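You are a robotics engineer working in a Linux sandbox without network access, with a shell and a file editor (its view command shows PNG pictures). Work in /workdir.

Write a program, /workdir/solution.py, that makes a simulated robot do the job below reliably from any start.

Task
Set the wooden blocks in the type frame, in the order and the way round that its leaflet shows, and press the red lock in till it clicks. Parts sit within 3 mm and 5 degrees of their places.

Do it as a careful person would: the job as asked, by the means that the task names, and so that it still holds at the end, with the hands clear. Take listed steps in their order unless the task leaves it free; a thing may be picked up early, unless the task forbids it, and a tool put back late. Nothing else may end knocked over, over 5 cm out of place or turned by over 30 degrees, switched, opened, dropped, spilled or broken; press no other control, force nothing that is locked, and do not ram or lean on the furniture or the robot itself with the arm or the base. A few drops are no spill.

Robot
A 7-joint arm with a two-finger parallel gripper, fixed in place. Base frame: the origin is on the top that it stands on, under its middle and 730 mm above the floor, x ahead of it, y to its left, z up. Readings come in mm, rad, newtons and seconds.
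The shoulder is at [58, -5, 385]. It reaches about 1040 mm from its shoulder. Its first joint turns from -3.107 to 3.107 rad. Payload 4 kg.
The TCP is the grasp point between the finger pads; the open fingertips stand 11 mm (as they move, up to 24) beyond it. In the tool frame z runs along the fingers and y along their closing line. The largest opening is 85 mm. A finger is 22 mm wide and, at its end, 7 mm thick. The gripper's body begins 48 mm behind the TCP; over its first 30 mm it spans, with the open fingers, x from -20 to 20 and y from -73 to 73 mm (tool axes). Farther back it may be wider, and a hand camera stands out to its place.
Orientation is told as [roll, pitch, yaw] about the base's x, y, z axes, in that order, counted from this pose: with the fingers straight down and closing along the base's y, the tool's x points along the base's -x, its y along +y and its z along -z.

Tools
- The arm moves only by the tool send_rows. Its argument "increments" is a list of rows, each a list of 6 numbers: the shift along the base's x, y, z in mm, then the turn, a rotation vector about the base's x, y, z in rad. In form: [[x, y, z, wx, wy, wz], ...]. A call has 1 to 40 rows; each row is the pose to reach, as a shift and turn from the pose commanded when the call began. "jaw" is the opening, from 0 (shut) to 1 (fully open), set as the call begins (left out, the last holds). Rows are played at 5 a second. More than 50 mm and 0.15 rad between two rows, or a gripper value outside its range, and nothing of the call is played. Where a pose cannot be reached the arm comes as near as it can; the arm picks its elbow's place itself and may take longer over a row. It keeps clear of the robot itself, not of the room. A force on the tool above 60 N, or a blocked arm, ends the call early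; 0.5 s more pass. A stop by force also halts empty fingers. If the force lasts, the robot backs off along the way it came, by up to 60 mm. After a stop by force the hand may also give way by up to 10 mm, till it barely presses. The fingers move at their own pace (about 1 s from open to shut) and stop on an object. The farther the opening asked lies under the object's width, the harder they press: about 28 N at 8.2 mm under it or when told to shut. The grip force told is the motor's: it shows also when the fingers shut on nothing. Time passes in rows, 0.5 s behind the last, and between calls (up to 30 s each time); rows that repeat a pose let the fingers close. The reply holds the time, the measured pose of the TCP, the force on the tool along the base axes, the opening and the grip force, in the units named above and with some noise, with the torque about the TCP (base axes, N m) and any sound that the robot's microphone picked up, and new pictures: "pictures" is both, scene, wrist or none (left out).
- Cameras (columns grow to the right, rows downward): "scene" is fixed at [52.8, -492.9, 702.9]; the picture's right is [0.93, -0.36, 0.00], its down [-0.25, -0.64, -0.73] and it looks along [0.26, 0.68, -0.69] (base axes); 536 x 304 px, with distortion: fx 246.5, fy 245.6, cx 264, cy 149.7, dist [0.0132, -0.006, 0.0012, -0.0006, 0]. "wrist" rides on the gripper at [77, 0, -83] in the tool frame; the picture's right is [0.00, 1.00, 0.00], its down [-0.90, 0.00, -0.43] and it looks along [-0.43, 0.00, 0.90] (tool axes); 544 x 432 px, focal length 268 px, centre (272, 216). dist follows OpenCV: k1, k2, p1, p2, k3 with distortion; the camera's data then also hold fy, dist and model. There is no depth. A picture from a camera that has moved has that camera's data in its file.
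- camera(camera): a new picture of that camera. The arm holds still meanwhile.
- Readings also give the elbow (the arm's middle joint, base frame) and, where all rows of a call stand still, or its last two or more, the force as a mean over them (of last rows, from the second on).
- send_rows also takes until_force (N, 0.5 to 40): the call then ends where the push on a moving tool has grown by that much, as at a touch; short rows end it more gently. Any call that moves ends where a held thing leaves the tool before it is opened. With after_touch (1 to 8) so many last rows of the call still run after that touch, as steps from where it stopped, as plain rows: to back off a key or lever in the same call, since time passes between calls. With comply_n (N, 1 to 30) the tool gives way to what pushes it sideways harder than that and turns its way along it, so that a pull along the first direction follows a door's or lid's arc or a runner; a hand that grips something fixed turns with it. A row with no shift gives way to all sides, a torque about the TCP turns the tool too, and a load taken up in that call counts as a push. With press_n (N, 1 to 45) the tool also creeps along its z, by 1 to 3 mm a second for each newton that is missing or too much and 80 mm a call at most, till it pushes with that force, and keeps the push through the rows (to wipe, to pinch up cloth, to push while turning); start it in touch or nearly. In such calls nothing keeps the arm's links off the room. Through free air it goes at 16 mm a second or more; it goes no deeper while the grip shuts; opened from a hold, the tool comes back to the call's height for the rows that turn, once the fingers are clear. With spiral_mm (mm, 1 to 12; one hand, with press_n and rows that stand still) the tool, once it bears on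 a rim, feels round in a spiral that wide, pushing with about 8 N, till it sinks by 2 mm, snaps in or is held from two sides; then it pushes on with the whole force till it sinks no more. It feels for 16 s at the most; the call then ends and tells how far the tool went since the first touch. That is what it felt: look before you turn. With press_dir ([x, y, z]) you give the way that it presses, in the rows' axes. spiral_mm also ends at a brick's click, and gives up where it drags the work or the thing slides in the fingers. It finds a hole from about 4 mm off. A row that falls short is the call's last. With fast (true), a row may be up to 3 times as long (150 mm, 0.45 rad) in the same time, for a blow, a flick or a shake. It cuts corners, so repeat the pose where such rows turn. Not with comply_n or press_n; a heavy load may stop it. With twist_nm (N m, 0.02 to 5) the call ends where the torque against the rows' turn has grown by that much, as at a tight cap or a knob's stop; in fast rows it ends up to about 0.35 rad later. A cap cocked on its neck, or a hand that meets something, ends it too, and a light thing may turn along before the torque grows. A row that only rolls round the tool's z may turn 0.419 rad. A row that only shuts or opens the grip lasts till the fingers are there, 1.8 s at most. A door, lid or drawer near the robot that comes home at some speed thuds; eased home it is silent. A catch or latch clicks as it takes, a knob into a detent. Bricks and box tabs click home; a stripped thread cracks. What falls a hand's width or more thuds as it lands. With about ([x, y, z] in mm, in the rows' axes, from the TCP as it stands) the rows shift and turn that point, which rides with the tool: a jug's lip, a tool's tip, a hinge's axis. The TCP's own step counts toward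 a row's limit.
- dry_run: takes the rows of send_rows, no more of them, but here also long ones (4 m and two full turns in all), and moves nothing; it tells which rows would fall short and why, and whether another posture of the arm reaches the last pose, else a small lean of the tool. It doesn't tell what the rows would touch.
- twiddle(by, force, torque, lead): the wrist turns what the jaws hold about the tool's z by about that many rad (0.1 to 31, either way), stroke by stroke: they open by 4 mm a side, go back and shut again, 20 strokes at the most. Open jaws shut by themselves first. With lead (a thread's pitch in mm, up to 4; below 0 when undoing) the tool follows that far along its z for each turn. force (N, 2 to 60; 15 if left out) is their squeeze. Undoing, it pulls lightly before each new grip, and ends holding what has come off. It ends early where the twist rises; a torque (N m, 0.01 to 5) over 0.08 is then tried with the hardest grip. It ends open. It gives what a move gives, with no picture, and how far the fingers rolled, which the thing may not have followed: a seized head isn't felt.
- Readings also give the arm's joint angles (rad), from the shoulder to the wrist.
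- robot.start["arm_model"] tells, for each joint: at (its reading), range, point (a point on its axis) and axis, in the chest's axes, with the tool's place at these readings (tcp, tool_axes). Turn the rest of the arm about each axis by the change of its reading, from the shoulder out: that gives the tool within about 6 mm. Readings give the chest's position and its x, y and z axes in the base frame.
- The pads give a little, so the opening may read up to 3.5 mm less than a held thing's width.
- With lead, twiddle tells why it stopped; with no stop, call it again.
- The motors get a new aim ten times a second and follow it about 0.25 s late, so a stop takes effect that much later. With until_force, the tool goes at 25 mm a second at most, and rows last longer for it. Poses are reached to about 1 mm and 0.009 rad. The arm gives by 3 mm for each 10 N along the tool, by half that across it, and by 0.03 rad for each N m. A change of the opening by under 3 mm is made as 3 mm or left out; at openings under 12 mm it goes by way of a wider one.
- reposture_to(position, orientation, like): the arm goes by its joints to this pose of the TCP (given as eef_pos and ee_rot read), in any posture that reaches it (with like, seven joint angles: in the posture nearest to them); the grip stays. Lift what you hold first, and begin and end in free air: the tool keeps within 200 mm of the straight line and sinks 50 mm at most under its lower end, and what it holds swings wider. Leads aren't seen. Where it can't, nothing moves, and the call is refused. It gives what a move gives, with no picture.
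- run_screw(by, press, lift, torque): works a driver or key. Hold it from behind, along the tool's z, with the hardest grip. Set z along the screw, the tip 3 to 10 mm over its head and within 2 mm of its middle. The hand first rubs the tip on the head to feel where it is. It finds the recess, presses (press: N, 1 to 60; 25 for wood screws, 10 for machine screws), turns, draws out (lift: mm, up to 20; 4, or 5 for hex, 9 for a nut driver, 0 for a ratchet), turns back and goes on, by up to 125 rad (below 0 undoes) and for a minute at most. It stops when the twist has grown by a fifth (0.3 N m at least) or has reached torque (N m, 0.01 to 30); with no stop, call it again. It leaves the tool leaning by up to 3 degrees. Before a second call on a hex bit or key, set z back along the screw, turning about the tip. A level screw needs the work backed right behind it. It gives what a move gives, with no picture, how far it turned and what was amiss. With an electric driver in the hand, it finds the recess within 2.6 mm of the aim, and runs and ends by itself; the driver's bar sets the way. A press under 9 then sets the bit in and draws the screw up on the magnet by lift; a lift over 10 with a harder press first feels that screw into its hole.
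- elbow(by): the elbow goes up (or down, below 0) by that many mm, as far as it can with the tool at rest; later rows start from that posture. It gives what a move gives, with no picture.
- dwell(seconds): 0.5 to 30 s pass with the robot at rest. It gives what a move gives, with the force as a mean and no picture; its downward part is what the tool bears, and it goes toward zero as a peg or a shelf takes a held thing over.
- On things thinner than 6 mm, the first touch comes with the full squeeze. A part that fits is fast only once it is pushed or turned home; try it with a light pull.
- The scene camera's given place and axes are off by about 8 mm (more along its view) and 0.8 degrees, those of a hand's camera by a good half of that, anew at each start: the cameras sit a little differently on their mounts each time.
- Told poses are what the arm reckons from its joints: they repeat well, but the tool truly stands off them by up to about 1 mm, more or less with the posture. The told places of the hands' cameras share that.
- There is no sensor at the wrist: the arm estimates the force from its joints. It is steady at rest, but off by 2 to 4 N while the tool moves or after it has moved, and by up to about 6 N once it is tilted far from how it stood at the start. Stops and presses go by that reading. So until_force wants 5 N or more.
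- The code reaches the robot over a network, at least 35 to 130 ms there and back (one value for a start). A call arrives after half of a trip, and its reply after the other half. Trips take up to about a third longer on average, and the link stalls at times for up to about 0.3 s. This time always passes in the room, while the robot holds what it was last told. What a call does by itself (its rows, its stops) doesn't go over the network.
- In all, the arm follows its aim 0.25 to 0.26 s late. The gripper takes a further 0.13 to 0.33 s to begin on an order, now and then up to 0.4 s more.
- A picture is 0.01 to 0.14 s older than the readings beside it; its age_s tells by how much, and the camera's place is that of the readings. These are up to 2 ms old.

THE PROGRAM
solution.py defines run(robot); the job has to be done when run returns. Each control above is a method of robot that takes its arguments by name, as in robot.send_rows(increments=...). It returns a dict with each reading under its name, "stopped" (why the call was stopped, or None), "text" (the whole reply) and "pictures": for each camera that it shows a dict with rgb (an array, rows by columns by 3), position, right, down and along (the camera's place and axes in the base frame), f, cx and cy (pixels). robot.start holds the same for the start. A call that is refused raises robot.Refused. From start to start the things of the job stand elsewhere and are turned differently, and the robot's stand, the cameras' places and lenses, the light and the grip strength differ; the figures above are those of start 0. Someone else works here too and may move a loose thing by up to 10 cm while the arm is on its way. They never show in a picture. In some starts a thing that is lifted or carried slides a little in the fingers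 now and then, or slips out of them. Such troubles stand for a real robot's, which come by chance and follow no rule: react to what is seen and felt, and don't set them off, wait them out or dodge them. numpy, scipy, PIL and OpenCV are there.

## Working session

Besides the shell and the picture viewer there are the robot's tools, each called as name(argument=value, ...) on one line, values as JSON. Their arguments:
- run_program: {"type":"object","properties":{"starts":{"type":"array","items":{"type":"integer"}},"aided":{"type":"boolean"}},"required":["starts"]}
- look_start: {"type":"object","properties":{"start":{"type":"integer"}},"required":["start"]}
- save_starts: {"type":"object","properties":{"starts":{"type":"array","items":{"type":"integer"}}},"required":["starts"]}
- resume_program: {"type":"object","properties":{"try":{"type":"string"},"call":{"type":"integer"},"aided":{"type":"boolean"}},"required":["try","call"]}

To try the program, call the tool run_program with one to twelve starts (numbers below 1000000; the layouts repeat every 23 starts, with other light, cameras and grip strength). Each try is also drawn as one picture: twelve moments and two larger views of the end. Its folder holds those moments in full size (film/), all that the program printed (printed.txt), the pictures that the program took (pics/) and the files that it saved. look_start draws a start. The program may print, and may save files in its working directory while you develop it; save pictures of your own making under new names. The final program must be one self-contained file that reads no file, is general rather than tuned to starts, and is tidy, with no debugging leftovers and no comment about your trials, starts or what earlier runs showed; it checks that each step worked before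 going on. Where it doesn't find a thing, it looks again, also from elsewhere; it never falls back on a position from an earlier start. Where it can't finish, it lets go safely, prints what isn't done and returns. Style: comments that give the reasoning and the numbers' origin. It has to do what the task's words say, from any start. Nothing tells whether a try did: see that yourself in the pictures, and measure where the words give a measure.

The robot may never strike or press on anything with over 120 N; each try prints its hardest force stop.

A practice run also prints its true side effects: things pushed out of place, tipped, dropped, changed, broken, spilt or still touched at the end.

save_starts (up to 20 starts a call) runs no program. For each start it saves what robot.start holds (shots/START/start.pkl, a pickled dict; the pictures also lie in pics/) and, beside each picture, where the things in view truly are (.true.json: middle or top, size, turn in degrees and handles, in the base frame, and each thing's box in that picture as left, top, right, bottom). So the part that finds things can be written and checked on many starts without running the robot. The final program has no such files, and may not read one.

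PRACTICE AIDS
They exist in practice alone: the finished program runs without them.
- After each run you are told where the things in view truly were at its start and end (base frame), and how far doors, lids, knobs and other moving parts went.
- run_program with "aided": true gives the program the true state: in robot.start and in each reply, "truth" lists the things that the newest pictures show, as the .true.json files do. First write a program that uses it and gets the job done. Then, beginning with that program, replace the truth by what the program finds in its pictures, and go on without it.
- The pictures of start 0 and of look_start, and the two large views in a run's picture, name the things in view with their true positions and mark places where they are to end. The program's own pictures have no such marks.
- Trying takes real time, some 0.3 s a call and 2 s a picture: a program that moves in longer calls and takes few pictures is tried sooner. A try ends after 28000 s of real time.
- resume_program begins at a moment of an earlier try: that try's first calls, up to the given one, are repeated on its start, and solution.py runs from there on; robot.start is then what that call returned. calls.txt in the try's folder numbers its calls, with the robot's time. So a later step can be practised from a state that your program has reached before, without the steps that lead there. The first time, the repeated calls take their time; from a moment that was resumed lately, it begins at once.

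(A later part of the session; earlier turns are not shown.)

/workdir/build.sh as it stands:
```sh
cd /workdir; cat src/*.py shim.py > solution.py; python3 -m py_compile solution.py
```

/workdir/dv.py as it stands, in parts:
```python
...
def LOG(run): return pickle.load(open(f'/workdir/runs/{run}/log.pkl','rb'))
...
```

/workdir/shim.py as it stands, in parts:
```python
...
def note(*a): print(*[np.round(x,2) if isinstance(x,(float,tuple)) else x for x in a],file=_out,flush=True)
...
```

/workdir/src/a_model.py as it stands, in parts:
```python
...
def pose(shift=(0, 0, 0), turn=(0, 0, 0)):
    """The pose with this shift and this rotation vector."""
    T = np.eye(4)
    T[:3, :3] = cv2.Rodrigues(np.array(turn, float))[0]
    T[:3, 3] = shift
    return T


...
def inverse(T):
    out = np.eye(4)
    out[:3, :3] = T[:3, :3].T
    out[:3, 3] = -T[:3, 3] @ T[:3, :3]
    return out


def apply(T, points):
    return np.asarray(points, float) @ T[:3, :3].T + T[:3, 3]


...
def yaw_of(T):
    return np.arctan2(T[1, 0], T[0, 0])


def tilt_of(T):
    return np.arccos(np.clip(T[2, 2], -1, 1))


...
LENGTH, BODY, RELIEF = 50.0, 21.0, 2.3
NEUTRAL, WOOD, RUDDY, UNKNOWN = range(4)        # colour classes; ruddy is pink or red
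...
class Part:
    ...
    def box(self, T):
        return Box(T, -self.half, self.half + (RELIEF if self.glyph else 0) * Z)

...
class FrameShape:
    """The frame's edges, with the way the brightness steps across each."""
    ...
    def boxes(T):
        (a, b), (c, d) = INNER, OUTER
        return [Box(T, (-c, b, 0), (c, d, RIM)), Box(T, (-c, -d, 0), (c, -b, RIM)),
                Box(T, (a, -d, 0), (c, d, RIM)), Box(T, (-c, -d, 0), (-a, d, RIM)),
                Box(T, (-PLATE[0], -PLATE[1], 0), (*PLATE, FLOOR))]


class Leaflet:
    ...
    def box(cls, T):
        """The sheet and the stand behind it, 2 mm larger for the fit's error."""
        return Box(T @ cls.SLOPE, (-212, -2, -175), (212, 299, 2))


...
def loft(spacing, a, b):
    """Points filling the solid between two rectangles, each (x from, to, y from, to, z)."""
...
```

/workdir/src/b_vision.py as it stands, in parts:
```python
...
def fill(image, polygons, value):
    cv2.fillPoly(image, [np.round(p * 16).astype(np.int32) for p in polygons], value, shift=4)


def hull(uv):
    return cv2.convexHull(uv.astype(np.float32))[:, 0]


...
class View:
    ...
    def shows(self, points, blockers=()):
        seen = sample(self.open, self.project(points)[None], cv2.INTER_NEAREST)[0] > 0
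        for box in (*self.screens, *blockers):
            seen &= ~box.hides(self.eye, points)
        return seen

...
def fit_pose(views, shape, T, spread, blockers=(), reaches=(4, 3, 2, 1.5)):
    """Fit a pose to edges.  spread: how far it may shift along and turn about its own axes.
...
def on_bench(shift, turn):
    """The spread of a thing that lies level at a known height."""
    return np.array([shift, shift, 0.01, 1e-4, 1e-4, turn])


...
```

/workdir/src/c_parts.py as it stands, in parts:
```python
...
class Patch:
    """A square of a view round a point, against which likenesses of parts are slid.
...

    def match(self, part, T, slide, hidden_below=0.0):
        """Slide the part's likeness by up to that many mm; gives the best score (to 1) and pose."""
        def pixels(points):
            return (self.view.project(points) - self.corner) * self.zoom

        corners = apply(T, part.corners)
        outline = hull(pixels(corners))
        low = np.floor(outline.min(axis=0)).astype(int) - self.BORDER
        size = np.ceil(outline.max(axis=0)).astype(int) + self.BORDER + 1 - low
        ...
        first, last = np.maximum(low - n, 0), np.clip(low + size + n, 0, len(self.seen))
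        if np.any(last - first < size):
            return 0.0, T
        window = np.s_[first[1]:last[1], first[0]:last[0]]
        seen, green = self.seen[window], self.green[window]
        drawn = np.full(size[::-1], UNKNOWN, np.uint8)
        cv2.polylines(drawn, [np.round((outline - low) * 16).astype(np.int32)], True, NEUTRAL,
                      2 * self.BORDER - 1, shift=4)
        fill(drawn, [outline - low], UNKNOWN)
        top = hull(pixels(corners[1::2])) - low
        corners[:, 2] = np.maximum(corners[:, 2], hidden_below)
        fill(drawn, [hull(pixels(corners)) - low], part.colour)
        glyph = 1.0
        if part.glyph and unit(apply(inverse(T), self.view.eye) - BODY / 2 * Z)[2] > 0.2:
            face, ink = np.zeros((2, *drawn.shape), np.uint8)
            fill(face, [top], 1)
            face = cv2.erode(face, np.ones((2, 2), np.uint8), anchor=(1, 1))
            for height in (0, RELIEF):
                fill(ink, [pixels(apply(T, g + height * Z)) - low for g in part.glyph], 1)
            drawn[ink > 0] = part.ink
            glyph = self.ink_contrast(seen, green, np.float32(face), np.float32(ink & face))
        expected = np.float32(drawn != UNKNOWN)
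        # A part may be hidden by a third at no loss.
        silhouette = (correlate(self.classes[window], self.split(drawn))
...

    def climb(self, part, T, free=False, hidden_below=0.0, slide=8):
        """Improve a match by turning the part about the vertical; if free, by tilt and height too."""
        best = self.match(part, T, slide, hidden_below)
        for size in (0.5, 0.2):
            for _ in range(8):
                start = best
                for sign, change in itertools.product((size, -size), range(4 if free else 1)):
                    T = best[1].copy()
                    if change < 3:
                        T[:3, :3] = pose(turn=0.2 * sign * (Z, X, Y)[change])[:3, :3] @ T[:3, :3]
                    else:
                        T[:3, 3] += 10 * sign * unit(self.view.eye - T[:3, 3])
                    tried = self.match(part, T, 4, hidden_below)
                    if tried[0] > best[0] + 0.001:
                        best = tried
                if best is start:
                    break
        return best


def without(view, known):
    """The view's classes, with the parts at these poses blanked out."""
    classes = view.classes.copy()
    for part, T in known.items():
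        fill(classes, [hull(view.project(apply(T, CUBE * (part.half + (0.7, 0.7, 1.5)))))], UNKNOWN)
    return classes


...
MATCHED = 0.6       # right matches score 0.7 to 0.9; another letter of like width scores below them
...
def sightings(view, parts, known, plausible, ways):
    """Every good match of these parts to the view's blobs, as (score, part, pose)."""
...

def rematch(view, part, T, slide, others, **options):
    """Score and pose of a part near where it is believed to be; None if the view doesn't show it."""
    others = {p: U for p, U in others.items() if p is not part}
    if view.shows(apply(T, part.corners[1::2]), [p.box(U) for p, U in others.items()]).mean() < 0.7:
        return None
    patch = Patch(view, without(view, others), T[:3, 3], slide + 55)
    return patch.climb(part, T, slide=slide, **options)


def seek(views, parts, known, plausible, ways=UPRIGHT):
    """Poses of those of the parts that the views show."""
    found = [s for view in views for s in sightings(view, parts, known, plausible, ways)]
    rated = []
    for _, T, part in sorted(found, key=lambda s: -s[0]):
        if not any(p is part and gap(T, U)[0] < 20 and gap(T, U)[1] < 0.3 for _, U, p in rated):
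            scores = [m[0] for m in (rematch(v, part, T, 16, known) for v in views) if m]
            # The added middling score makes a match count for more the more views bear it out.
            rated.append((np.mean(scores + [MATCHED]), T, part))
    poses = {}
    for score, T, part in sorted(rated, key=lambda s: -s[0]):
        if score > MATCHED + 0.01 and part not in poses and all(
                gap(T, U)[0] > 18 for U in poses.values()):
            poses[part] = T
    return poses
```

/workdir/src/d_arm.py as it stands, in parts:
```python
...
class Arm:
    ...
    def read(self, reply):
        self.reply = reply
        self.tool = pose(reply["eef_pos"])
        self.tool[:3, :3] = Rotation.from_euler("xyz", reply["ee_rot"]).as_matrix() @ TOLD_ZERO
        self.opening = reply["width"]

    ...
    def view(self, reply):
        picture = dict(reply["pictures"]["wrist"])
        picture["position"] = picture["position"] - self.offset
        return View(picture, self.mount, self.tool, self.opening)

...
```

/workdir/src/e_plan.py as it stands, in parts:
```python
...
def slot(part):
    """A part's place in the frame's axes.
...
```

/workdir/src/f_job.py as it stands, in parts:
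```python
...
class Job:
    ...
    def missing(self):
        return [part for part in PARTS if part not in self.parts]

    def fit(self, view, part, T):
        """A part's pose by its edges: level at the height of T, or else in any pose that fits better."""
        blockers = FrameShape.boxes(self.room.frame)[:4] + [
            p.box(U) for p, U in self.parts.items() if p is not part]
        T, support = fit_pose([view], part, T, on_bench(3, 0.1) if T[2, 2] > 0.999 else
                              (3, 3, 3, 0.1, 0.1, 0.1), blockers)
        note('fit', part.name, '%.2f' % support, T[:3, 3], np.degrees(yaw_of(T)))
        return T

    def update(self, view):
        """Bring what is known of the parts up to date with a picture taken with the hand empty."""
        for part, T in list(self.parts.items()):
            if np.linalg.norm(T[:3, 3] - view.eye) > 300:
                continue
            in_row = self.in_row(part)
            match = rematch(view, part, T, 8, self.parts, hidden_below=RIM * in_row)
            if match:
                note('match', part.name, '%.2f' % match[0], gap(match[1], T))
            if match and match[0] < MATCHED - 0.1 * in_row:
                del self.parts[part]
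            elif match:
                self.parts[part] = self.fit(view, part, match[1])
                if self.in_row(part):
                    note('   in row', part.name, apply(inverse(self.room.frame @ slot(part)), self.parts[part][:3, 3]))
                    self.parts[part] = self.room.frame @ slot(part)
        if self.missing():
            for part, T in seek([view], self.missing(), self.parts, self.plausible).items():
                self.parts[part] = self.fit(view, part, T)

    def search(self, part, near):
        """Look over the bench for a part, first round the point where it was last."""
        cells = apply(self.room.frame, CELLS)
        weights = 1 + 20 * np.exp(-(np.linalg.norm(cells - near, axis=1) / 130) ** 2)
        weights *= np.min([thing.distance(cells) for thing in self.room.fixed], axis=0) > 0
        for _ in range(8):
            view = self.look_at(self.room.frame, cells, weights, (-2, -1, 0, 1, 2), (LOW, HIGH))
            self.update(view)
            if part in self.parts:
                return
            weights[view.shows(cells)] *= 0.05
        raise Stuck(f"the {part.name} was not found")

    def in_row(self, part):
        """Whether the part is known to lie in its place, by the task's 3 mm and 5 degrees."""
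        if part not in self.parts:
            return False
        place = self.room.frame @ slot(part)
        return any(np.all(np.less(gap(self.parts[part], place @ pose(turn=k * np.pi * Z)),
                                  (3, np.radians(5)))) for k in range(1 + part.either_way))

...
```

```bash
cd /workdir; head -60 runs/010_start9/notes.txt | cut -c1-220; echo ...; tail -42 runs/010_start9/notes.txt | cut -c1-220; grep -E "down|slid|in hand|tight|frame " runs/010_start9/notes.txt
```

```text
   #1 t=1 1  [351.3, 414.2, 289.9] F [-1.5, -0.4, 0.7] w 85.0 
   #2 t=6 4 {'jaw': 1.0} [322.8, 422.7, 290.4] F [1.2, -1.0, -1.5] w 85.0 
   #3 camera
   #4 t=10 14 {'jaw': 1.0} [322.0, 422.7, 289.3] F [0.7, 0.8, -0.8] w 85.0 
   #5 camera
   #6 t=14 16 {'jaw': 1.0} [402.4, 321.8, 289.2] F [-0.8, -1.0, -1.0] w 85.0 
   #7 camera
fit_all 0.97 [ 3.97  1.52 -0.48] [-3.82 -2.48 12.62] [339.   314.59] 179.84 []
   #8 t=43 6 {'jaw': 1.0} [338.5, 214.4, 170.5] F [0.9, 1.1, -0.2] w 85.0 
   #9 camera
   #10 t=49 29 {'jaw': 1.0} [258.9, 314.9, 170.8] F [-0.4, 0.8, -0.7] w 85.0 
   #11 camera
fit_all 0.97 [3.71 0.48 0.56] [-5.93 -1.42 10.37] [339.19 314.84] 179.9 []
TAKE drop axis 1 cost 0.3 64 [ 0.    0.   22.37]
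   #12 t=53 9 {'jaw': 0.75} [216.5, 402.3, 74.9] F [0.7, -0.4, 0.3] w 64.4 
   #13 camera
match lock 0.94 [0. 0.]
fit lock 1.00 [196.19 461.67  10.5 ] 95.71
match drop 0.87 [0.   0.04]
fit drop 0.96 [217.28 402.28  10.5 ] 94.67
match I 0.80 [0. 0.]
fit I 0.95 [306.27 435.63  10.5 ] 117.55
   #14 t=54 1  [217.4, 402.0, 57.8] F [0.1, 1.0, 1.0] w 64.4 
   #15 t=56 9 {'until_force': 8} [217.2, 402.3, 32.8] F [0.5, 0.2, -1.3] w 64.4 
   #16 t=58 1 {'jaw': 0.47} [217.2, 402.3, 33.0] F [0.4, 0.3, -0.7] w 50.0 
   #17 t=59 4  [217.5, 402.5, 75.8] F [0.8, -0.3, -2.1] w 50.0 
   #18 t=62 12  [452.8, 314.7, 74.6] F [-1.2, -1.0, -2.7] w 50.0 
   #19 camera
in hand 0.97 [-0.26  0.33 -0.52] [ -0.23 -23.27  -0.41]
   tight 0.92 [-0.03  0.32 -0.  ] [ 0.02 -0.01  0.02]
frame 0.99 [-0.   -0.06 -0.  ] [ 0.    0.   -0.47]
   #20 t=64 6 {'until_force': 8} [452.6, 315.3, 54.8] F [0.9, -0.9, -1.1] w 50.0 
above [ 2.23 -0.23 13.8 ]
   #21 t=66 10 {'until_force': 6} [451.8, 314.7, 41.2] F [0.3, -1.9, 1.3] w 50.0 
down 0 [2.85 0.16 0.2 ]
   #22 t=68 3 {'until_force': 8} [454.2, 315.4, 41.1] F [0.3, -2.1, 0.5] w 50.0 
slid [ 0.54 -0.43  0.1 ]
   #23 t=69 1 {'jaw': 0.68} [454.3, 315.6, 39.7] F [1.5, -1.7, -1.6] w 58.1 
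   #24 t=70 2  [454.7, 315.4, 74.7] F [0.4, -2.4, -0.9] w 58.1 
   #25 camera
match N 0.83 [1.29 0.04]
fit N 0.99 [414.65 405.34  10.5 ] 170.73
match drop 0.85 [1.42 0.  ]
fit drop 1.00 [454.22 315.28  18.5 ] -179.8
   in row drop [ 0.57 -0.63 -0.  ]
TAKE T axis 1 cost 0.3 64 [ 0.    0.   22.37]
   #26 t=74 15 {'jaw': 0.75} [77.1, 436.0, 73.7] F [2.1, -1.0, 1.2] w 64.0 
   #27 camera
match T 0.85 [0. 0.]
fit T 0.95 [ 77.75 435.44  10.5 ] 163.65
   #28 t=75 1  [77.9, 435.9, 56.7] F [-1.6, -0.5, -0.8] w 64.0 
   #29 t=77 8 {'until_force': 8} [77.8, 434.6, 33.2] F [1.4, 0.0, 0.6] w 64.0 
   #30 t=79 1 {'jaw': 0.47} [77.5, 434.7, 33.8] F [1.2, -1.5, 0.7] w 50.0 
   #31 t=80 4  [77.8, 434.5, 76.2] F [0.6, 0.1, -0.9] w 50.0 
   #32 t=84 14  [423.1, 314.1, 75.3] F [0.9, 0.7, -1.2] w 50.0 
   #33 camera
in hand 0.98 [0.52 0.25 0.09] [ -1.11 -10.52  -1.18]
   tight 0.97 [0.42 0.22 0.  ] [-0.06 -0.05 -0.07]
frame 1.00 [ 0.   -0.51 -0.  ] [ 0.   -0.   -0.04]
   #34 t=85 6 {'until_force': 8} [423.8, 315.3, 55.5] F [-0.6, -1.2, -0.7] w 50.0 
...
match N 0.67 [0.   0.04]
fit N 0.77 [390.23 315.49  18.5 ] 179.72
   in row N [-0.24 -0.73  0.  ]
match P 0.86 [0. 0.]
fit P 0.98 [464.35 197.71  10.5 ] 11.75
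   #86 t=165 1  [463.7, 197.7, 57.6] F [0.1, -0.7, -1.2] w 64.0 
   #87 t=168 9 {'until_force': 8} [464.8, 198.1, 33.2] F [1.2, -0.5, -0.6] w 64.0 
   #88 t=169 1 {'jaw': 0.47} [464.8, 198.1, 33.5] F [0.1, -0.2, 0.3] w 50.0 
   #89 t=170 4  [464.8, 197.9, 76.2] F [0.3, -0.3, -1.2] w 50.0 
   #90 t=176 23  [293.6, 314.7, 75.3] F [0.5, 0.6, -2.2] w 50.0 
   #91 camera
in hand 0.91 [ 0.44 -0.17 -0.31] [ 0.42  0.73 -0.29]
   tight 0.96 [ 0.62 -0.16 -0.  ] [ 0.01  0.04 -0.01]
frame 0.94 [ 0.18 -0.25 -0.  ] [0.   0.   1.06]
   #92 t=178 6 {'until_force': 8} [294.0, 315.0, 54.5] F [-0.7, -0.9, -1.8] w 50.0 
above [ 2.37 -0.09 12.99]
   #93 t=180 10 {'until_force': 6} [294.1, 315.3, 41.5] F [-0.1, 0.5, 0.6] w 50.0 
down 0 [ 2.48 -0.34 -0.  ]
   #94 t=181 2 {'until_force': 8} [296.7, 315.3, 41.6] F [0.3, 0.3, -1.1] w 50.0 
slid [-0.33 -0.39  0.09]
   #95 t=182 1 {'jaw': 0.68} [296.6, 315.3, 41.5] F [0.3, 0.5, -1.5] w 58.1 
   #96 t=183 2  [296.2, 314.7, 74.9] F [-0.1, -0.9, -3.3] w 58.1 
   #97 camera
match P 0.84 [1.9 0. ]
fit P 0.99 [296.58 315.7   18.5 ] -179.55
   in row P [-0.04 -0.79 -0.  ]
   #98 t=191 35 {'jaw': 1.0} [419.1, 315.4, 169.6] F [-1.1, -0.8, -0.9] w 84.7 
   #99 camera
match drop 0.83 [0. 0.]
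fit drop 0.94 [454.77 314.86  18.5 ] 179.49
   in row drop [ 0.01 -0.21 -0.  ]
match N 0.81 [0. 0.]
fit N 0.97 [390.16 314.41  18.5 ] 179.97
   in row N [-0.18  0.34  0.  ]
match I 0.44 [1.25 0.  ]
match R 0.86 [0.   0.04]
fit R 0.91 [332.62 315.23  18.5 ] -179.14
   in row R [-0.43 -0.38 -0.  ]
match P 0.85 [0.   0.06]
fit P 0.95 [296.74 315.23  18.5 ] -179.55
   in row P [-0.2  -0.32 -0.  ]
fit T 0.87 [425.55 316.61  10.5 ] 179.91
in hand 0.97 [-0.26  0.33 -0.52] [ -0.23 -23.27  -0.41]
   tight 0.92 [-0.03  0.32 -0.  ] [ 0.02 -0.01  0.02]
frame 0.99 [-0.   -0.06 -0.  ] [ 0.    0.   -0.47]
down 0 [2.85 0.16 0.2 ]
slid [ 0.54 -0.43  0.1 ]
in hand 0.98 [0.52 0.25 0.09] [ -1.11 -10.52  -1.18]
   tight 0.97 [0.42 0.22 0.  ] [-0.06 -0.05 -0.07]
frame 1.00 [ 0.   -0.51 -0.  ] [ 0.   -0.   -0.04]
down 0 [ 2.42 -0.06  0.1 ]
slid [ 0.51 -0.07  0.79]
in hand 0.99 [ 1.29  0.57 -0.79] [ 0.62 -7.67 -0.9 ]
   tight 0.98 [ 0.67  0.53 -0.01] [ 0.01 -0.03 -0.05]
frame 0.90 [-0.08  0.03 -0.  ] [-0.   -0.01  1.3 ]
down 0 [ 2.06 -0.12 -0.11]
slid [-0.29  0.38  0.19]
in hand 0.99 [-0.72 -0.03 -1.21] [  0.88 -16.74   1.06]
   tight 0.96 [-0.08 -0.06 -0.01] [0.02 0.02 0.03]
frame 0.98 [ 0.08 -0.02 -0.  ] [ 0.   -0.    0.24]
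down 0 [1.63 0.   0.09]
slid [ 0.73 -0.05  0.09]
in hand 0.91 [-0.05  0.08 -0.39] [0.52 2.51 0.88]
   tight 0.89 [ 0.19  0.11 -0.  ] [0.02 0.08 0.05]
frame 1.00 [ 0.02 -0.29 -0.  ] [0.   0.   0.62]
down 0 [ 2.65 -0.25 -0.11]
slid [-0.32 -0.35  0.69]
in hand 0.91 [ 0.44 -0.17 -0.31] [ 0.42  0.73 -0.29]
   tight 0.96 [ 0.62 -0.16 -0.  ] [ 0.01  0.04 -0.01]
frame 0.94 [ 0.18 -0.25 -0.  ] [0.   0.   1.06]
down 0 [ 2.48 -0.34 -0.  ]
slid [-0.33 -0.39  0.09]
```

```bash
cd /workdir; python3 - <<'E'
s=open('src/f_job.py').read()
i=s.index("    def fit(self, view, part, T):"); j=s.index("    def search(self")
s=s[:i]+'''    def fit(self, view, part, T):
        """A part's pose by its edges, and the share of them that fit."""
        blockers = FrameShape.boxes(self.room.frame)[:4] + [
            p.box(U) for p, U in self.parts.items() if p is not part]
        best = fit_pose([view], part, T, on_bench(3, 0.1), blockers)
        if best[1] < 0.8:
            # It may have fallen onto something, and lie higher or tilted.
            match = rematch(view, part, T, 8, self.parts, free=True)
            for start in [T] + ([match[1]] if match else []):
                free = fit_pose([view], part, start, (5, 5, 8, 0.2, 0.2, 0.1), blockers, (6, 4, 3, 2, 1.5))
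                if free[1] > best[1] + 0.15:
                    best = free
        note('fit', part.name, '%.2f' % best[1], best[0][:3, 3], np.degrees(yaw_of(best[0])), np.degrees(tilt_of(best[0])))
        return best

    def update(self, view):
        """Bring what is known of the parts up to date with a picture taken with the hand empty."""
        for part, T in list(self.parts.items()):
            if np.linalg.norm(T[:3, 3] - view.eye) > 300 or not in_sight(view, part, T, self.parts):
                continue
            # In the row a part has no silhouette of its own, and its edges alone vouch for it.
            score, T = (1, T) if self.in_row(part) else rematch(view, part, T, 8, self.parts)
            T, support = self.fit(view, part, T)
            if support < 0.5 or score < MATCHED and support < 0.8:
                note('   FORGET', part.name, score, support)
                del self.parts[part]
            else:
                self.enter(part, T)
        for part, T in seek([view], self.missing(), self.parts, self.plausible).items():
            note('   FOUND', part.name)
            self.enter(part, self.fit(view, part, T)[0])

    def enter(self, part, T):
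        """Note a part's pose.  In the row, the channel tells it better than the picture."""
        self.parts[part] = T
        if self.in_row(part):
            note('   in row', part.name, apply(inverse(self.room.frame @ slot(part)), self.parts[part][:3, 3]))
            self.parts[part] = self.room.frame @ slot(part)

'''+s[j:]
open('src/f_job.py','w').write(s)
s=open('src/c_parts.py').read()
i=s.index("def rematch("); j=s.index("def seek(")
s=s[:i]+'''def in_sight(view, part, T, known):
    """Whether most of a part's top shows in the view."""
    top = loft(12, (-part.half[0], part.half[0], -LENGTH / 2, LENGTH / 2, BODY / 2), None)
    return view.shows(apply(T, top), [p.box(U) for p, U in known.items() if p is not part]).mean() > 0.75


def rematch(view, part, T, slide, known, free=False):
    """Score and pose of a part near where it is believed to be; None if the view doesn't show it."""
    if not in_sight(view, part, T, known):
        return None
    classes = without(view, {p: U for p, U in known.items() if p is not part})
    return Patch(view, classes, T[:3, 3], slide + 55).climb(part, T, free, slide)


'''+s[j:]
s=s.replace('''    top = loft(12, (-part.half[0], part.half[0], -LENGTH / 2, LENGTH / 2, BODY / 2), None)
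''','''    top = np.array(list(itertools.product((-1, 0, 1), (-1, -0.5, 0, 0.5, 1), [1]))) * part.half
''')
s=s.replace("def match(self, part, T, slide, hidden_below=0.0):","def match(self, part, T, slide):")
s=s.replace('''        fill(drawn, [outline - low], UNKNOWN)
        top = hull(pixels(corners[1::2])) - low
        corners[:, 2] = np.maximum(corners[:, 2], hidden_below)
        fill(drawn, [hull(pixels(corners)) - low], part.colour)
''','''        fill(drawn, [outline - low], part.colour)
''').replace("fill(face, [top], 1)","fill(face, [hull(pixels(corners[1::2])) - low], 1)")
s=s.replace("def climb(self, part, T, free=False, hidden_below=0.0, slide=8):","def climb(self, part, T, free=False, slide=8):").replace("self.match(part, T, slide, hidden_below)","self.match(part, T, slide)").replace("self.match(part, T, 4, hidden_below)","self.match(part, T, 4)")
s=s.replace('''    found = [s for view in views for s in sightings(view, parts, known, plausible, ways)]''','''    found = [s for view in views if parts for s in sightings(view, parts, known, plausible, ways)]''')
open('src/c_parts.py','w').write(s)
E
sh build.sh
```

```text
(no output)
```

run_program(starts=[9], aided=true)

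```text
start 9: the program ran to its end; ended at 234 s after 136 calls; force stops 0; side effects: none; picture: runs/011_start9/film.png
truly, at the start (base frame, mm): drop block middle [218.0, 402.0, 12.0], turned 94.0 degrees; letter t block middle [79.0, 436.0, 12.0], turned 164.0 degrees; letter n block middle [416.0, 405.0, 12.0], turned 171.0 degrees; letter i block middle [306.0, 435.0, 12.0], turned 118.0 degrees; letter r block middle [303.0, 198.0, 12.0], turned 100.0 degrees; letter p block middle [380.0, 197.0, 12.0], turned 22.0 degrees; leaf block middle [634.0, 419.0, 12.0], turned -72.0 degrees; red lock middle [197.0, 461.0, 10.0], turned -84.0 degrees; type leaflet middle [450.0, 31.0, 133.0], turned 174.0 degrees
truly, at the end (base frame, mm): drop block middle [455.0, 315.0, 20.0], turned 180.0 degrees; letter t block middle [426.0, 315.0, 20.0], turned 180.0 degrees; letter n block middle [391.0, 315.0, 20.0], turned 180.0 degrees; letter i block middle [361.0, 315.0, 20.0], turned 0.0 degrees; letter r block middle [333.0, 315.0, 20.0], turned 180.0 degrees; letter p block middle [297.0, 315.0, 20.0], turned 180.0 degrees; leaf block middle [257.0, 315.0, 20.0], turned 180.0 degrees; red lock middle [223.0, 315.0, 18.0], turned 180.0 degrees; scrap tray middle [-105.0, 315.0, 13.0], turned 180.0 degrees; type leaflet middle [450.0, 31.0, 133.0], turned 174.0 degrees
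truly, parts that move: kit box inner wall turns from 90 (shut) to 0 (open) degrees: 0 at the start, 0 to 0 on the way, 0 at the end; kit box wall top turns from 90 (shut) to 0 (open) degrees: -0 at the start, -0 to -0 on the way, -0 at the end; kit box left front ear turns from 90 (shut) to 0 (open) degrees: -0 at the start, -0 to -0 on the way, -0 at the end; kit box front wall turns from 90 (shut) to 0 (open) degrees: -0 at the start, -0 to -0 on the way, -0 at the end
```

```bash
cd /workdir; tail -40 runs/011_start9/notes.txt | cut -c1-250; grep -E "FORGET|FOUND|LOST" runs/011_start9/notes.txt
```

```text
   tight 0.79 [-0.52 -0.27 -0.  ] [ 0.03 -0.07 -0.01]
frame 0.84 [-0.   -0.13 -0.  ] [0.   0.   0.21]
   #116 t=204 6 {'until_force': 8} [254.6, 314.1, 53.6] F [-1.4, -1.7, -1.0] w 50.0 
above [ 2.4   0.69 12.59]
   #117 t=207 10 {'until_force': 6} [254.7, 315.4, 40.9] F [-0.1, -1.3, -0.6] w 50.0 ["stopped in row 10: the force on the tool changed by as much as was asked; the commanded pose now lies on the row's line, as far al"]
down 0 [ 2.13 -0.61 -0.11]
   #118 t=208 2 {'until_force': 8} [256.1, 315.1, 41.7] F [-1.6, -3.2, 0.5] w 50.0 
slid [ 0.73 -0.31  0.69]
   #119 t=209 1 {'jaw': 0.68} [255.9, 315.0, 41.6] F [-0.3, -0.9, 0.4] w 58.1 
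   #120 t=210 2  [256.1, 315.4, 74.8] F [0.2, -0.7, -2.8] w 58.1 
   #121 camera
fit R 0.86 [333.57 315.12  18.5 ] 179.9 0.0
   in row R [-1.36 -0.29 -0.  ]
TAKE lock axis 1 cost 0.3 64 [ 0.    0.   22.37]
   #122 t=213 13 {'jaw': 0.75} [195.9, 462.8, 75.1] F [-0.5, -1.7, 0.6] w 64.0 
   #123 camera
fit lock 0.96 [196.09 461.4   10.5 ] 96.03 0.0
   #124 t=214 1  [195.7, 461.4, 58.0] F [0.5, -1.8, -1.9] w 64.0 
   #125 t=217 9 {'until_force': 8} [196.3, 460.9, 32.6] F [1.2, -1.0, -0.7] w 64.0 
   #126 t=218 1 {'jaw': 0.47} [196.4, 460.9, 32.9] F [-0.4, -1.2, 0.7] w 50.0 
   #127 t=219 4  [196.9, 461.2, 75.2] F [-0.6, -1.9, -2.4] w 50.0 
   #128 t=223 13  [219.3, 315.0, 74.6] F [-0.4, -0.1, -1.9] w 50.0 
   #129 camera
in hand 1.00 [-0.91  0.24 -1.02] [-0.74 12.87 -1.23]
   tight 0.76 [-0.65  0.22 -0.  ] [-0.02 -0.01 -0.05]
frame 0.79 [ 0.    0.08 -0.  ] [ 0.    0.   -1.47]
   #130 t=224 5 {'until_force': 8} [220.2, 315.5, 57.1] F [1.1, -1.6, 0.6] w 50.0 
above [ 2.27 -0.58 16.19]
   #131 t=226 3 {'until_force': 8} [223.3, 314.4, 56.9] F [-0.7, -1.6, 1.2] w 50.0 
   #132 t=228 12 {'until_force': 6} [223.0, 315.1, 43.6] F [1.3, 0.1, -0.5] w 50.0 ["stopped in row 11: the force on the tool changed by as much as was asked; the commanded pose now lies on the row's line, as far al"]
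down 0 [-0.64 -0.19  2.69]
   #133 t=231 11 {'until_force': 30} [223.0, 314.9, 40.7] F [2.1, -4.2, 15.8] w 50.0 ['heard: snap']
pressed [-0.71 -0.08 -0.21]
   #134 t=233 1 {'jaw': 0.68} [223.0, 314.9, 40.6] F [0.3, -0.1, -2.0] w 58.4 
   #135 t=234 2  [222.2, 314.8, 72.1] F [-1.0, -0.3, -0.4] w 58.4 
   #136 camera
fit P 0.95 [297.31 314.72  18.5 ] 179.66 0.0
   in row P [-0.75  0.16 -0.  ]
fit lock 1.00 [223.41 314.94  18.5 ] 179.56 0.0
   in row lock [-1.2   0.06 -0.  ]
```

View /workdir/runs/011_start9/film.png

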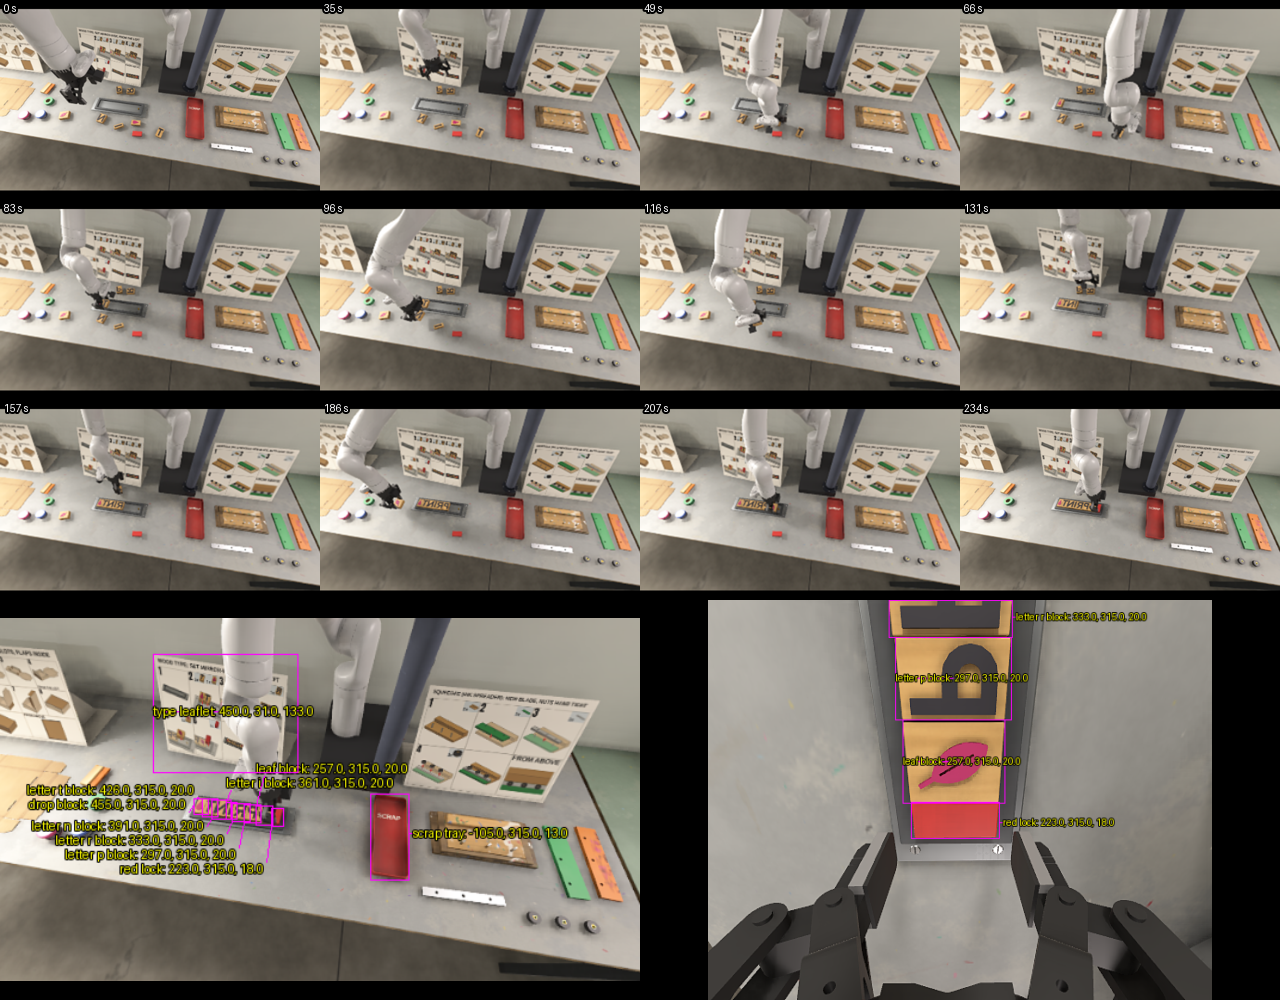

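```bash
cd /workdir; python3 -c "
from dv import *
L=LOG('011_start9')
print(L[132][2]['text']); print(L[133][2]['text']); print(L[133][2].keys())
"
```

```text
clock: 228.4
eef_pos: [223.0, 315.1, 43.6]
ee_rot: [0.002, 0.003, -3.142]
force: [1.3, 0.1, -0.5]
wrist_torque: [0.05, 0.0, 0.14]
width: 50.0
grasp_force: 26.1
joint angles: [1.131, 0.841, 0.052, 2.171, -0.264, 0.134, -0.836]
elbow: [198.2, 282.0, 665.2]
joints allow a turn about the tool's z of: [3.316, -5.411]
chest position: [-0.2, -0.2, 384.6]
chest axes: [[1.0, 0.0, 0.0], [0.0, 1.0, 0.0], [0.0, 0.0, 1.0]]
stopped in row 11: the force on the tool changed by as much as was asked; the commanded pose now lies on the row's line, as far along as the tool got
clock: 231.2
eef_pos: [223.0, 314.9, 40.7]
ee_rot: [-0.002, 0.006, -3.142]
force: [2.1, -4.2, 15.8]
wrist_torque: [0.14, 0.16, 0.31]
width: 50.0
grasp_force: 26.9
joint angles: [1.127, 0.85, 0.047, 2.173, -0.264, 0.12, -0.834]
elbow: [200.1, 283.1, 661.9]
joints allow a turn about the tool's z of: [3.316, -5.411]
chest position: [-0.2, -0.3, 384.6]
chest axes: [[1.0, 0.0, 0.0001], [0.0, 1.0, 0.0002], [-0.0001, -0.0002, 1.0]]
heard: snap
dict_keys(['stopped', 'text', 'clock', 'eef_pos', 'ee_rot', 'force', 'wrist_torque', 'width', 'grasp_force', 'joint angles', 'elbow', "joints allow a turn about the tool's z of", 'chest position', 'chest axes', 'heard', 'truth', 'pictures'])
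```

```bash
cd /workdir; python3 - <<'E'
s=open('src/c_parts.py').read()
s=s.replace('''    top = np.array(list(itertools.product((-1, 0, 1), (-1, -0.5, 0, 0.5, 1), [1]))) * part.half
''','''    top = list(itertools.product((-0.8, 0, 0.8), (-0.9, -0.45, 0, 0.45, 0.9), [1])) * part.half + RELIEF * Z
''')
open('src/c_parts.py','w').write(s)
E
sh build.sh
```

```text
(no output)
```

run_program(starts=[0,1,3,7,10,5], aided=true)

```text
start 0: the program ran to its end; ended at 172 s after 76 calls; force stops 0; side effects: none; picture: runs/012_start0/film.png
truly, at the start (base frame, mm): drop block middle [492.0, 72.0, 12.0], turned 168.0 degrees; letter t block middle [320.0, 199.0, 12.0], turned -72.0 degrees; letter n block middle [662.0, 216.0, 12.0], turned -72.0 degrees; letter i block middle [174.0, -27.0, 12.0], turned 149.0 degrees; letter r block middle [612.0, 288.0, 12.0], turned -18.0 degrees; letter p block middle [302.0, -189.0, 12.0], turned -27.0 degrees; leaf block middle [342.0, -25.0, 12.0], turned -105.0 degrees; red lock middle [396.0, 66.0, 10.0], turned -51.0 degrees; blue ink middle [120.0, -283.0, 14.0], turned 65.0 degrees; green tape middle [46.0, -230.0, 10.0], turned 45.0 degrees
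truly, at the end (base frame, mm): drop block middle [254.0, 21.0, 20.0], turned 45.0 degrees; letter t block middle [275.0, 41.0, 20.0], turned 45.0 degrees; letter n block middle [300.0, 66.0, 20.0], turned 45.0 degrees; letter i block middle [223.0, -48.0, 10.0], turned -122.0 degrees; letter r block middle [612.0, 288.0, 12.0], turned -18.0 degrees; letter p block middle [302.0, -189.0, 12.0], turned -27.0 degrees; leaf block middle [342.0, -25.0, 12.0], turned -105.0 degrees; red lock middle [396.0, 66.0, 10.0], turned -51.0 degrees; scrap tray middle [650.0, 417.0, 13.0], turned 45.0 degrees; type leaflet middle [230.0, 339.0, 133.0], turned 56.0 degrees; long clamp bar middle [880.0, 449.0, 5.0], turned 47.0 degrees
Not done: the I was not found

start 1: the program ran to its end; ended at 6 s after 3 calls; force stops 0; side effects: none; picture: runs/012_start1/film.png
truly, at the start (base frame, mm): drop block middle [390.0, 298.0, 12.0], turned -31.0 degrees; letter t block middle [460.0, 83.0, 12.0], turned -42.0 degrees; letter n block middle [462.0, -28.0, 12.0], turned -131.0 degrees; letter i block middle [173.0, -25.0, 12.0], turned 20.0 degrees; letter r block middle [354.0, -3.0, 12.0], turned -61.0 degrees; letter p block middle [236.0, -176.0, 12.0], turned -96.0 degrees; leaf block middle [567.0, 137.0, 12.0], turned -3.0 degrees; red lock middle [285.0, -60.0, 10.0], turned 49.0 degrees; scrap tray middle [651.0, 417.0, 13.0], turned 45.0 degrees; type leaflet middle [163.0, 408.0, 133.0], turned 41.0 degrees
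truly, at the end (base frame, mm): drop block middle [390.0, 298.0, 12.0], turned -31.0 degrees; letter t block middle [460.0, 83.0, 12.0], turned -42.0 degrees; letter n block middle [462.0, -28.0, 12.0], turned -131.0 degrees; letter i block middle [173.0, -25.0, 12.0], turned 20.0 degrees; letter r block middle [354.0, -3.0, 12.0], turned -61.0 degrees; letter p block middle [236.0, -176.0, 12.0], turned -96.0 degrees; leaf block middle [567.0, 137.0, 12.0], turned -3.0 degrees; red lock middle [285.0, -60.0, 10.0], turned 49.0 degrees; scrap tray middle [651.0, 417.0, 13.0], turned 45.0 degrees; type leaflet middle [163.0, 408.0, 133.0], turned 41.0 degrees
Not done: there is no free place to look from

start 3: the program ran to its end; ended at 224 s after 137 calls; force stops 0; side effects: type lock is still touched; picture: runs/012_start3/film.png
truly, at the start (base frame, mm): drop block middle [358.0, 434.0, 12.0], turned -107.0 degrees; letter t block middle [93.0, 319.0, 12.0], turned 85.0 degrees; letter n block middle [183.0, 452.0, 12.0], turned 132.0 degrees; letter i block middle [585.0, 315.0, 12.0], turned -43.0 degrees; letter r block middle [468.0, 182.0, 12.0], turned -139.0 degrees; letter p block middle [571.0, 477.0, 12.0], turned -126.0 degrees; leaf block middle [475.0, 484.0, 12.0], turned 122.0 degrees; red lock middle [282.0, 404.0, 10.0], turned 67.0 degrees; scrap tray middle [-105.0, 315.0, 13.0], turned 180.0 degrees
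truly, at the end (base frame, mm): drop block middle [456.0, 315.0, 20.0], turned 180.0 degrees; letter t block middle [427.0, 315.0, 20.0], turned 180.0 degrees; letter n block middle [391.0, 315.0, 20.0], turned 0.0 degrees; letter i block middle [362.0, 315.0, 20.0], turned 0.0 degrees; letter r block middle [334.0, 315.0, 20.0], turned -180.0 degrees; letter p block middle [298.0, 315.0, 20.0], turned -180.0 degrees; leaf block middle [259.0, 315.0, 20.0], turned -180.0 degrees; red lock middle [225.0, 317.0, 37.0], turned 0.0 degrees; scrap tray middle [-105.0, 315.0, 13.0], turned 180.0 degrees; type leaflet middle [454.0, 16.0, 133.0], turned -175.0 degrees
truly, parts that move: kit box inner wall turns from 90 (shut) to 0 (open) degrees: 0 at the start, 0 to 0 on the way, 0 at the end; kit box wall top turns from 90 (shut) to 0 (open) degrees: -0 at the start, -0 to -0 on the way, -0 at the end; kit box front wall turns from 90 (shut) to 0 (open) degrees: -0 at the start, -0 to -0 on the way, -0 at the end; kit box left front ear turns from 90 (shut) to 0 (open) degrees: -0 at the start, -0 to -0 on the way, -0 at the end
Not done: the lock won't go into the channel

start 7: the program ran to its end; ended at 303 s after 160 calls; force stops 0; side effects: none; picture: runs/012_start7/film.png
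truly, at the start (base frame, mm): drop block middle [581.0, 2.0, 12.0], turned -48.0 degrees; letter t block middle [471.0, 472.0, 12.0], turned -149.0 degrees; letter n block middle [720.0, 144.0, 12.0], turned 150.0 degrees; letter i block middle [261.0, -56.0, 12.0], turned -60.0 degrees; letter r block middle [570.0, 78.0, 12.0], turned -50.0 degrees; letter p block middle [179.0, -17.0, 12.0], turned -141.0 degrees; leaf block middle [431.0, -51.0, 12.0], turned -176.0 degrees; red lock middle [580.0, 299.0, 10.0], turned 120.0 degrees; blue ink middle [191.0, -283.0, 14.0], turned 65.0 degrees
truly, at the end (base frame, mm): drop block middle [325.0, 21.0, 20.0], turned 45.0 degrees; letter t block middle [346.0, 41.0, 20.0], turned 45.0 degrees; letter n block middle [371.0, 67.0, 20.0], turned -135.0 degrees; letter i block middle [392.0, 88.0, 20.0], turned -135.0 degrees; letter r block middle [412.0, 107.0, 20.0], turned 45.0 degrees; letter p block middle [437.0, 132.0, 20.0], turned 45.0 degrees; leaf block middle [464.0, 160.0, 20.0], turned 45.0 degrees; red lock middle [489.0, 185.0, 18.0], turned -135.0 degrees; type leaflet middle [309.0, 233.0, 133.0], turned 46.0 degrees; scrap tray middle [721.0, 417.0, 13.0], turned 45.0 degrees
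truly, parts that move: kit box inner wall turns from 90 (shut) to 0 (open) degrees: 0 at the start, 0 to 0 on the way, 0 at the end; kit box wall top turns from 90 (shut) to 0 (open) degrees: -0 at the start, -0 to -0 on the way, -0 at the end; kit box front wall turns from 90 (shut) to 0 (open) degrees: -0 at the start, -0 to -0 on the way, -0 at the end; kit box left front ear turns from 90 (shut) to 0 (open) degrees: -0 at the start, -0 to -0 on the way, -0 at the end

start 10: the program ran to its end; ended at 1 s after 1 calls; force stops 0; side effects: none; picture: runs/012_start10/film.png
truly, at the start (base frame, mm): drop block middle [634.0, 129.0, 12.0], turned -165.0 degrees; letter t block middle [512.0, 91.0, 12.0], turned -89.0 degrees; letter n block middle [556.0, 14.0, 12.0], turned 10.0 degrees; letter i block middle [179.0, 81.0, 12.0], turned -79.0 degrees; letter r block middle [509.0, 367.0, 12.0], turned -65.0 degrees; letter p block middle [414.0, -50.0, 12.0], turned 21.0 degrees; leaf block middle [446.0, 13.0, 12.0], turned -135.0 degrees; red lock middle [303.0, 169.0, 10.0], turned -174.0 degrees; type leaflet middle [224.0, 316.0, 133.0], turned 54.0 degrees
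truly, at the end (base frame, mm): drop block middle [634.0, 129.0, 12.0], turned -165.0 degrees; letter t block middle [512.0, 91.0, 12.0], turned -89.0 degrees; letter n block middle [556.0, 14.0, 12.0], turned 10.0 degrees; letter i block middle [179.0, 81.0, 12.0], turned -79.0 degrees; letter r block middle [509.0, 367.0, 12.0], turned -65.0 degrees; letter p block middle [414.0, -50.0, 12.0], turned 21.0 degrees; leaf block middle [446.0, 13.0, 12.0], turned -135.0 degrees; red lock middle [303.0, 169.0, 10.0], turned -174.0 degrees; type leaflet middle [224.0, 316.0, 133.0], turned 54.0 degrees
Not done: there is no free place to look from

start 5: the program ran to its end; ended at 267 s after 160 calls; force stops 0; side effects: none; picture: runs/012_start5/film.png
truly, at the start (base frame, mm): drop block middle [703.0, 283.0, 12.0], turned -144.0 degrees; letter t block middle [390.0, 351.0, 12.0], turned -73.0 degrees; letter n block middle [426.0, 98.0, 12.0], turned -47.0 degrees; letter i block middle [197.0, 95.0, 12.0], turned -102.0 degrees; letter r block middle [582.0, 105.0, 12.0], turned -136.0 degrees; letter p block middle [505.0, 90.0, 12.0], turned 47.0 degrees; leaf block middle [247.0, 184.0, 12.0], turned -111.0 degrees; red lock middle [619.0, 347.0, 10.0], turned -138.0 degrees; type leaflet middle [204.0, 465.0, 133.0], turned 40.0 degrees
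truly, at the end (base frame, mm): drop block middle [289.0, 56.0, 20.0], turned 45.0 degrees; letter t block middle [310.0, 77.0, 20.0], turned 45.0 degrees; letter n block middle [335.0, 102.0, 20.0], turned 45.0 degrees; letter i block middle [356.0, 123.0, 20.0], turned -135.0 degrees; letter r block middle [376.0, 143.0, 20.0], turned 45.0 degrees; letter p block middle [401.0, 167.0, 20.0], turned 45.0 degrees; leaf block middle [428.0, 195.0, 20.0], turned 45.0 degrees; red lock middle [454.0, 221.0, 18.0], turned -135.0 degrees; scrap tray middle [686.0, 453.0, 13.0], turned 45.0 degrees; type leaflet middle [204.0, 465.0, 133.0], turned 40.0 degrees
```

```bash
cd /workdir; for d in runs/012_*; do echo == $d; grep -E "FORGET|FOUND|LOST|fit_all|heard|leant|blocked|left the|down -?[01]\.|Traceback" $d/notes.txt | cut -c1-230; done
```

```text
== runs/012_start0
fit_all 0.97 [-1.52 -0.3   4.9 ] [10.36  1.76  2.48] [334.27 102.95] 44.62 []
fit_all 0.96 [-1.64 -2.59  5.29] [5.14 2.19 2.59] [334.42 102.74] 44.65 []
   #60 t=125 14  [255.9, -70.2, 72.5] F [-1.2, -1.5, 3.8] w 40.0 ['stopped in row 8: the held thing left the tool; the commanded pose is now the measured one']
LOST I
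== runs/012_start1
== runs/012_start10
== runs/012_start3
fit_all 0.95 [-1.37  2.96  5.36] [-1.6   3.    2.11] [340.32 315.21] -179.98 ['P']
fit_all 0.96 [-1.97  3.47  5.53] [-0.49  4.44  1.28] [340.13 315.15] -179.97 ['P']
   FOUND P
down 0.7 [-0.13  0.28 11.71]
down -0.7 [-0.2  -0.51 11.91]
down 1.4 [-0.21  1.79 11.71]
down -1.4 [-0.15 -0.38 11.81]
== runs/012_start5
fit_all 0.95 [ 0.79  0.36 -0.34] [-8.72  0.38  8.02] [370.97 138.64] 45.15 []
fit_all 0.95 [1.3  0.25 0.13] [-8.81 -0.78  7.37] [370.91 138.73] 45.09 []
   #157 t=264 14 {'until_force': 30} [454.2, 221.4, 40.7] F [-0.1, 2.3, 17.2] w 50.0 ['heard: snap']
== runs/012_start7
fit_all 0.94 [-2.56  3.13 -6.14] [ 1.64  4.83 -0.88] [406.08 102.94] 45.07 ['T']
fit_all 0.94 [-2.53  2.54 -5.2 ] [ 0.26  3.93 -0.21] [406.09 103.11] 45.02 ['T']
   FORGET leaf 0.0 0.3
   FOUND leaf
   FOUND T
   FORGET I 0.47 0.77
   FOUND I
   FORGET R 0.18 0.0
   FOUND R
   #157 t=300 10 {'until_force': 30} [489.7, 186.1, 41.5] F [-5.0, -1.7, 17.2] w 49.9 ['heard: snap']
```

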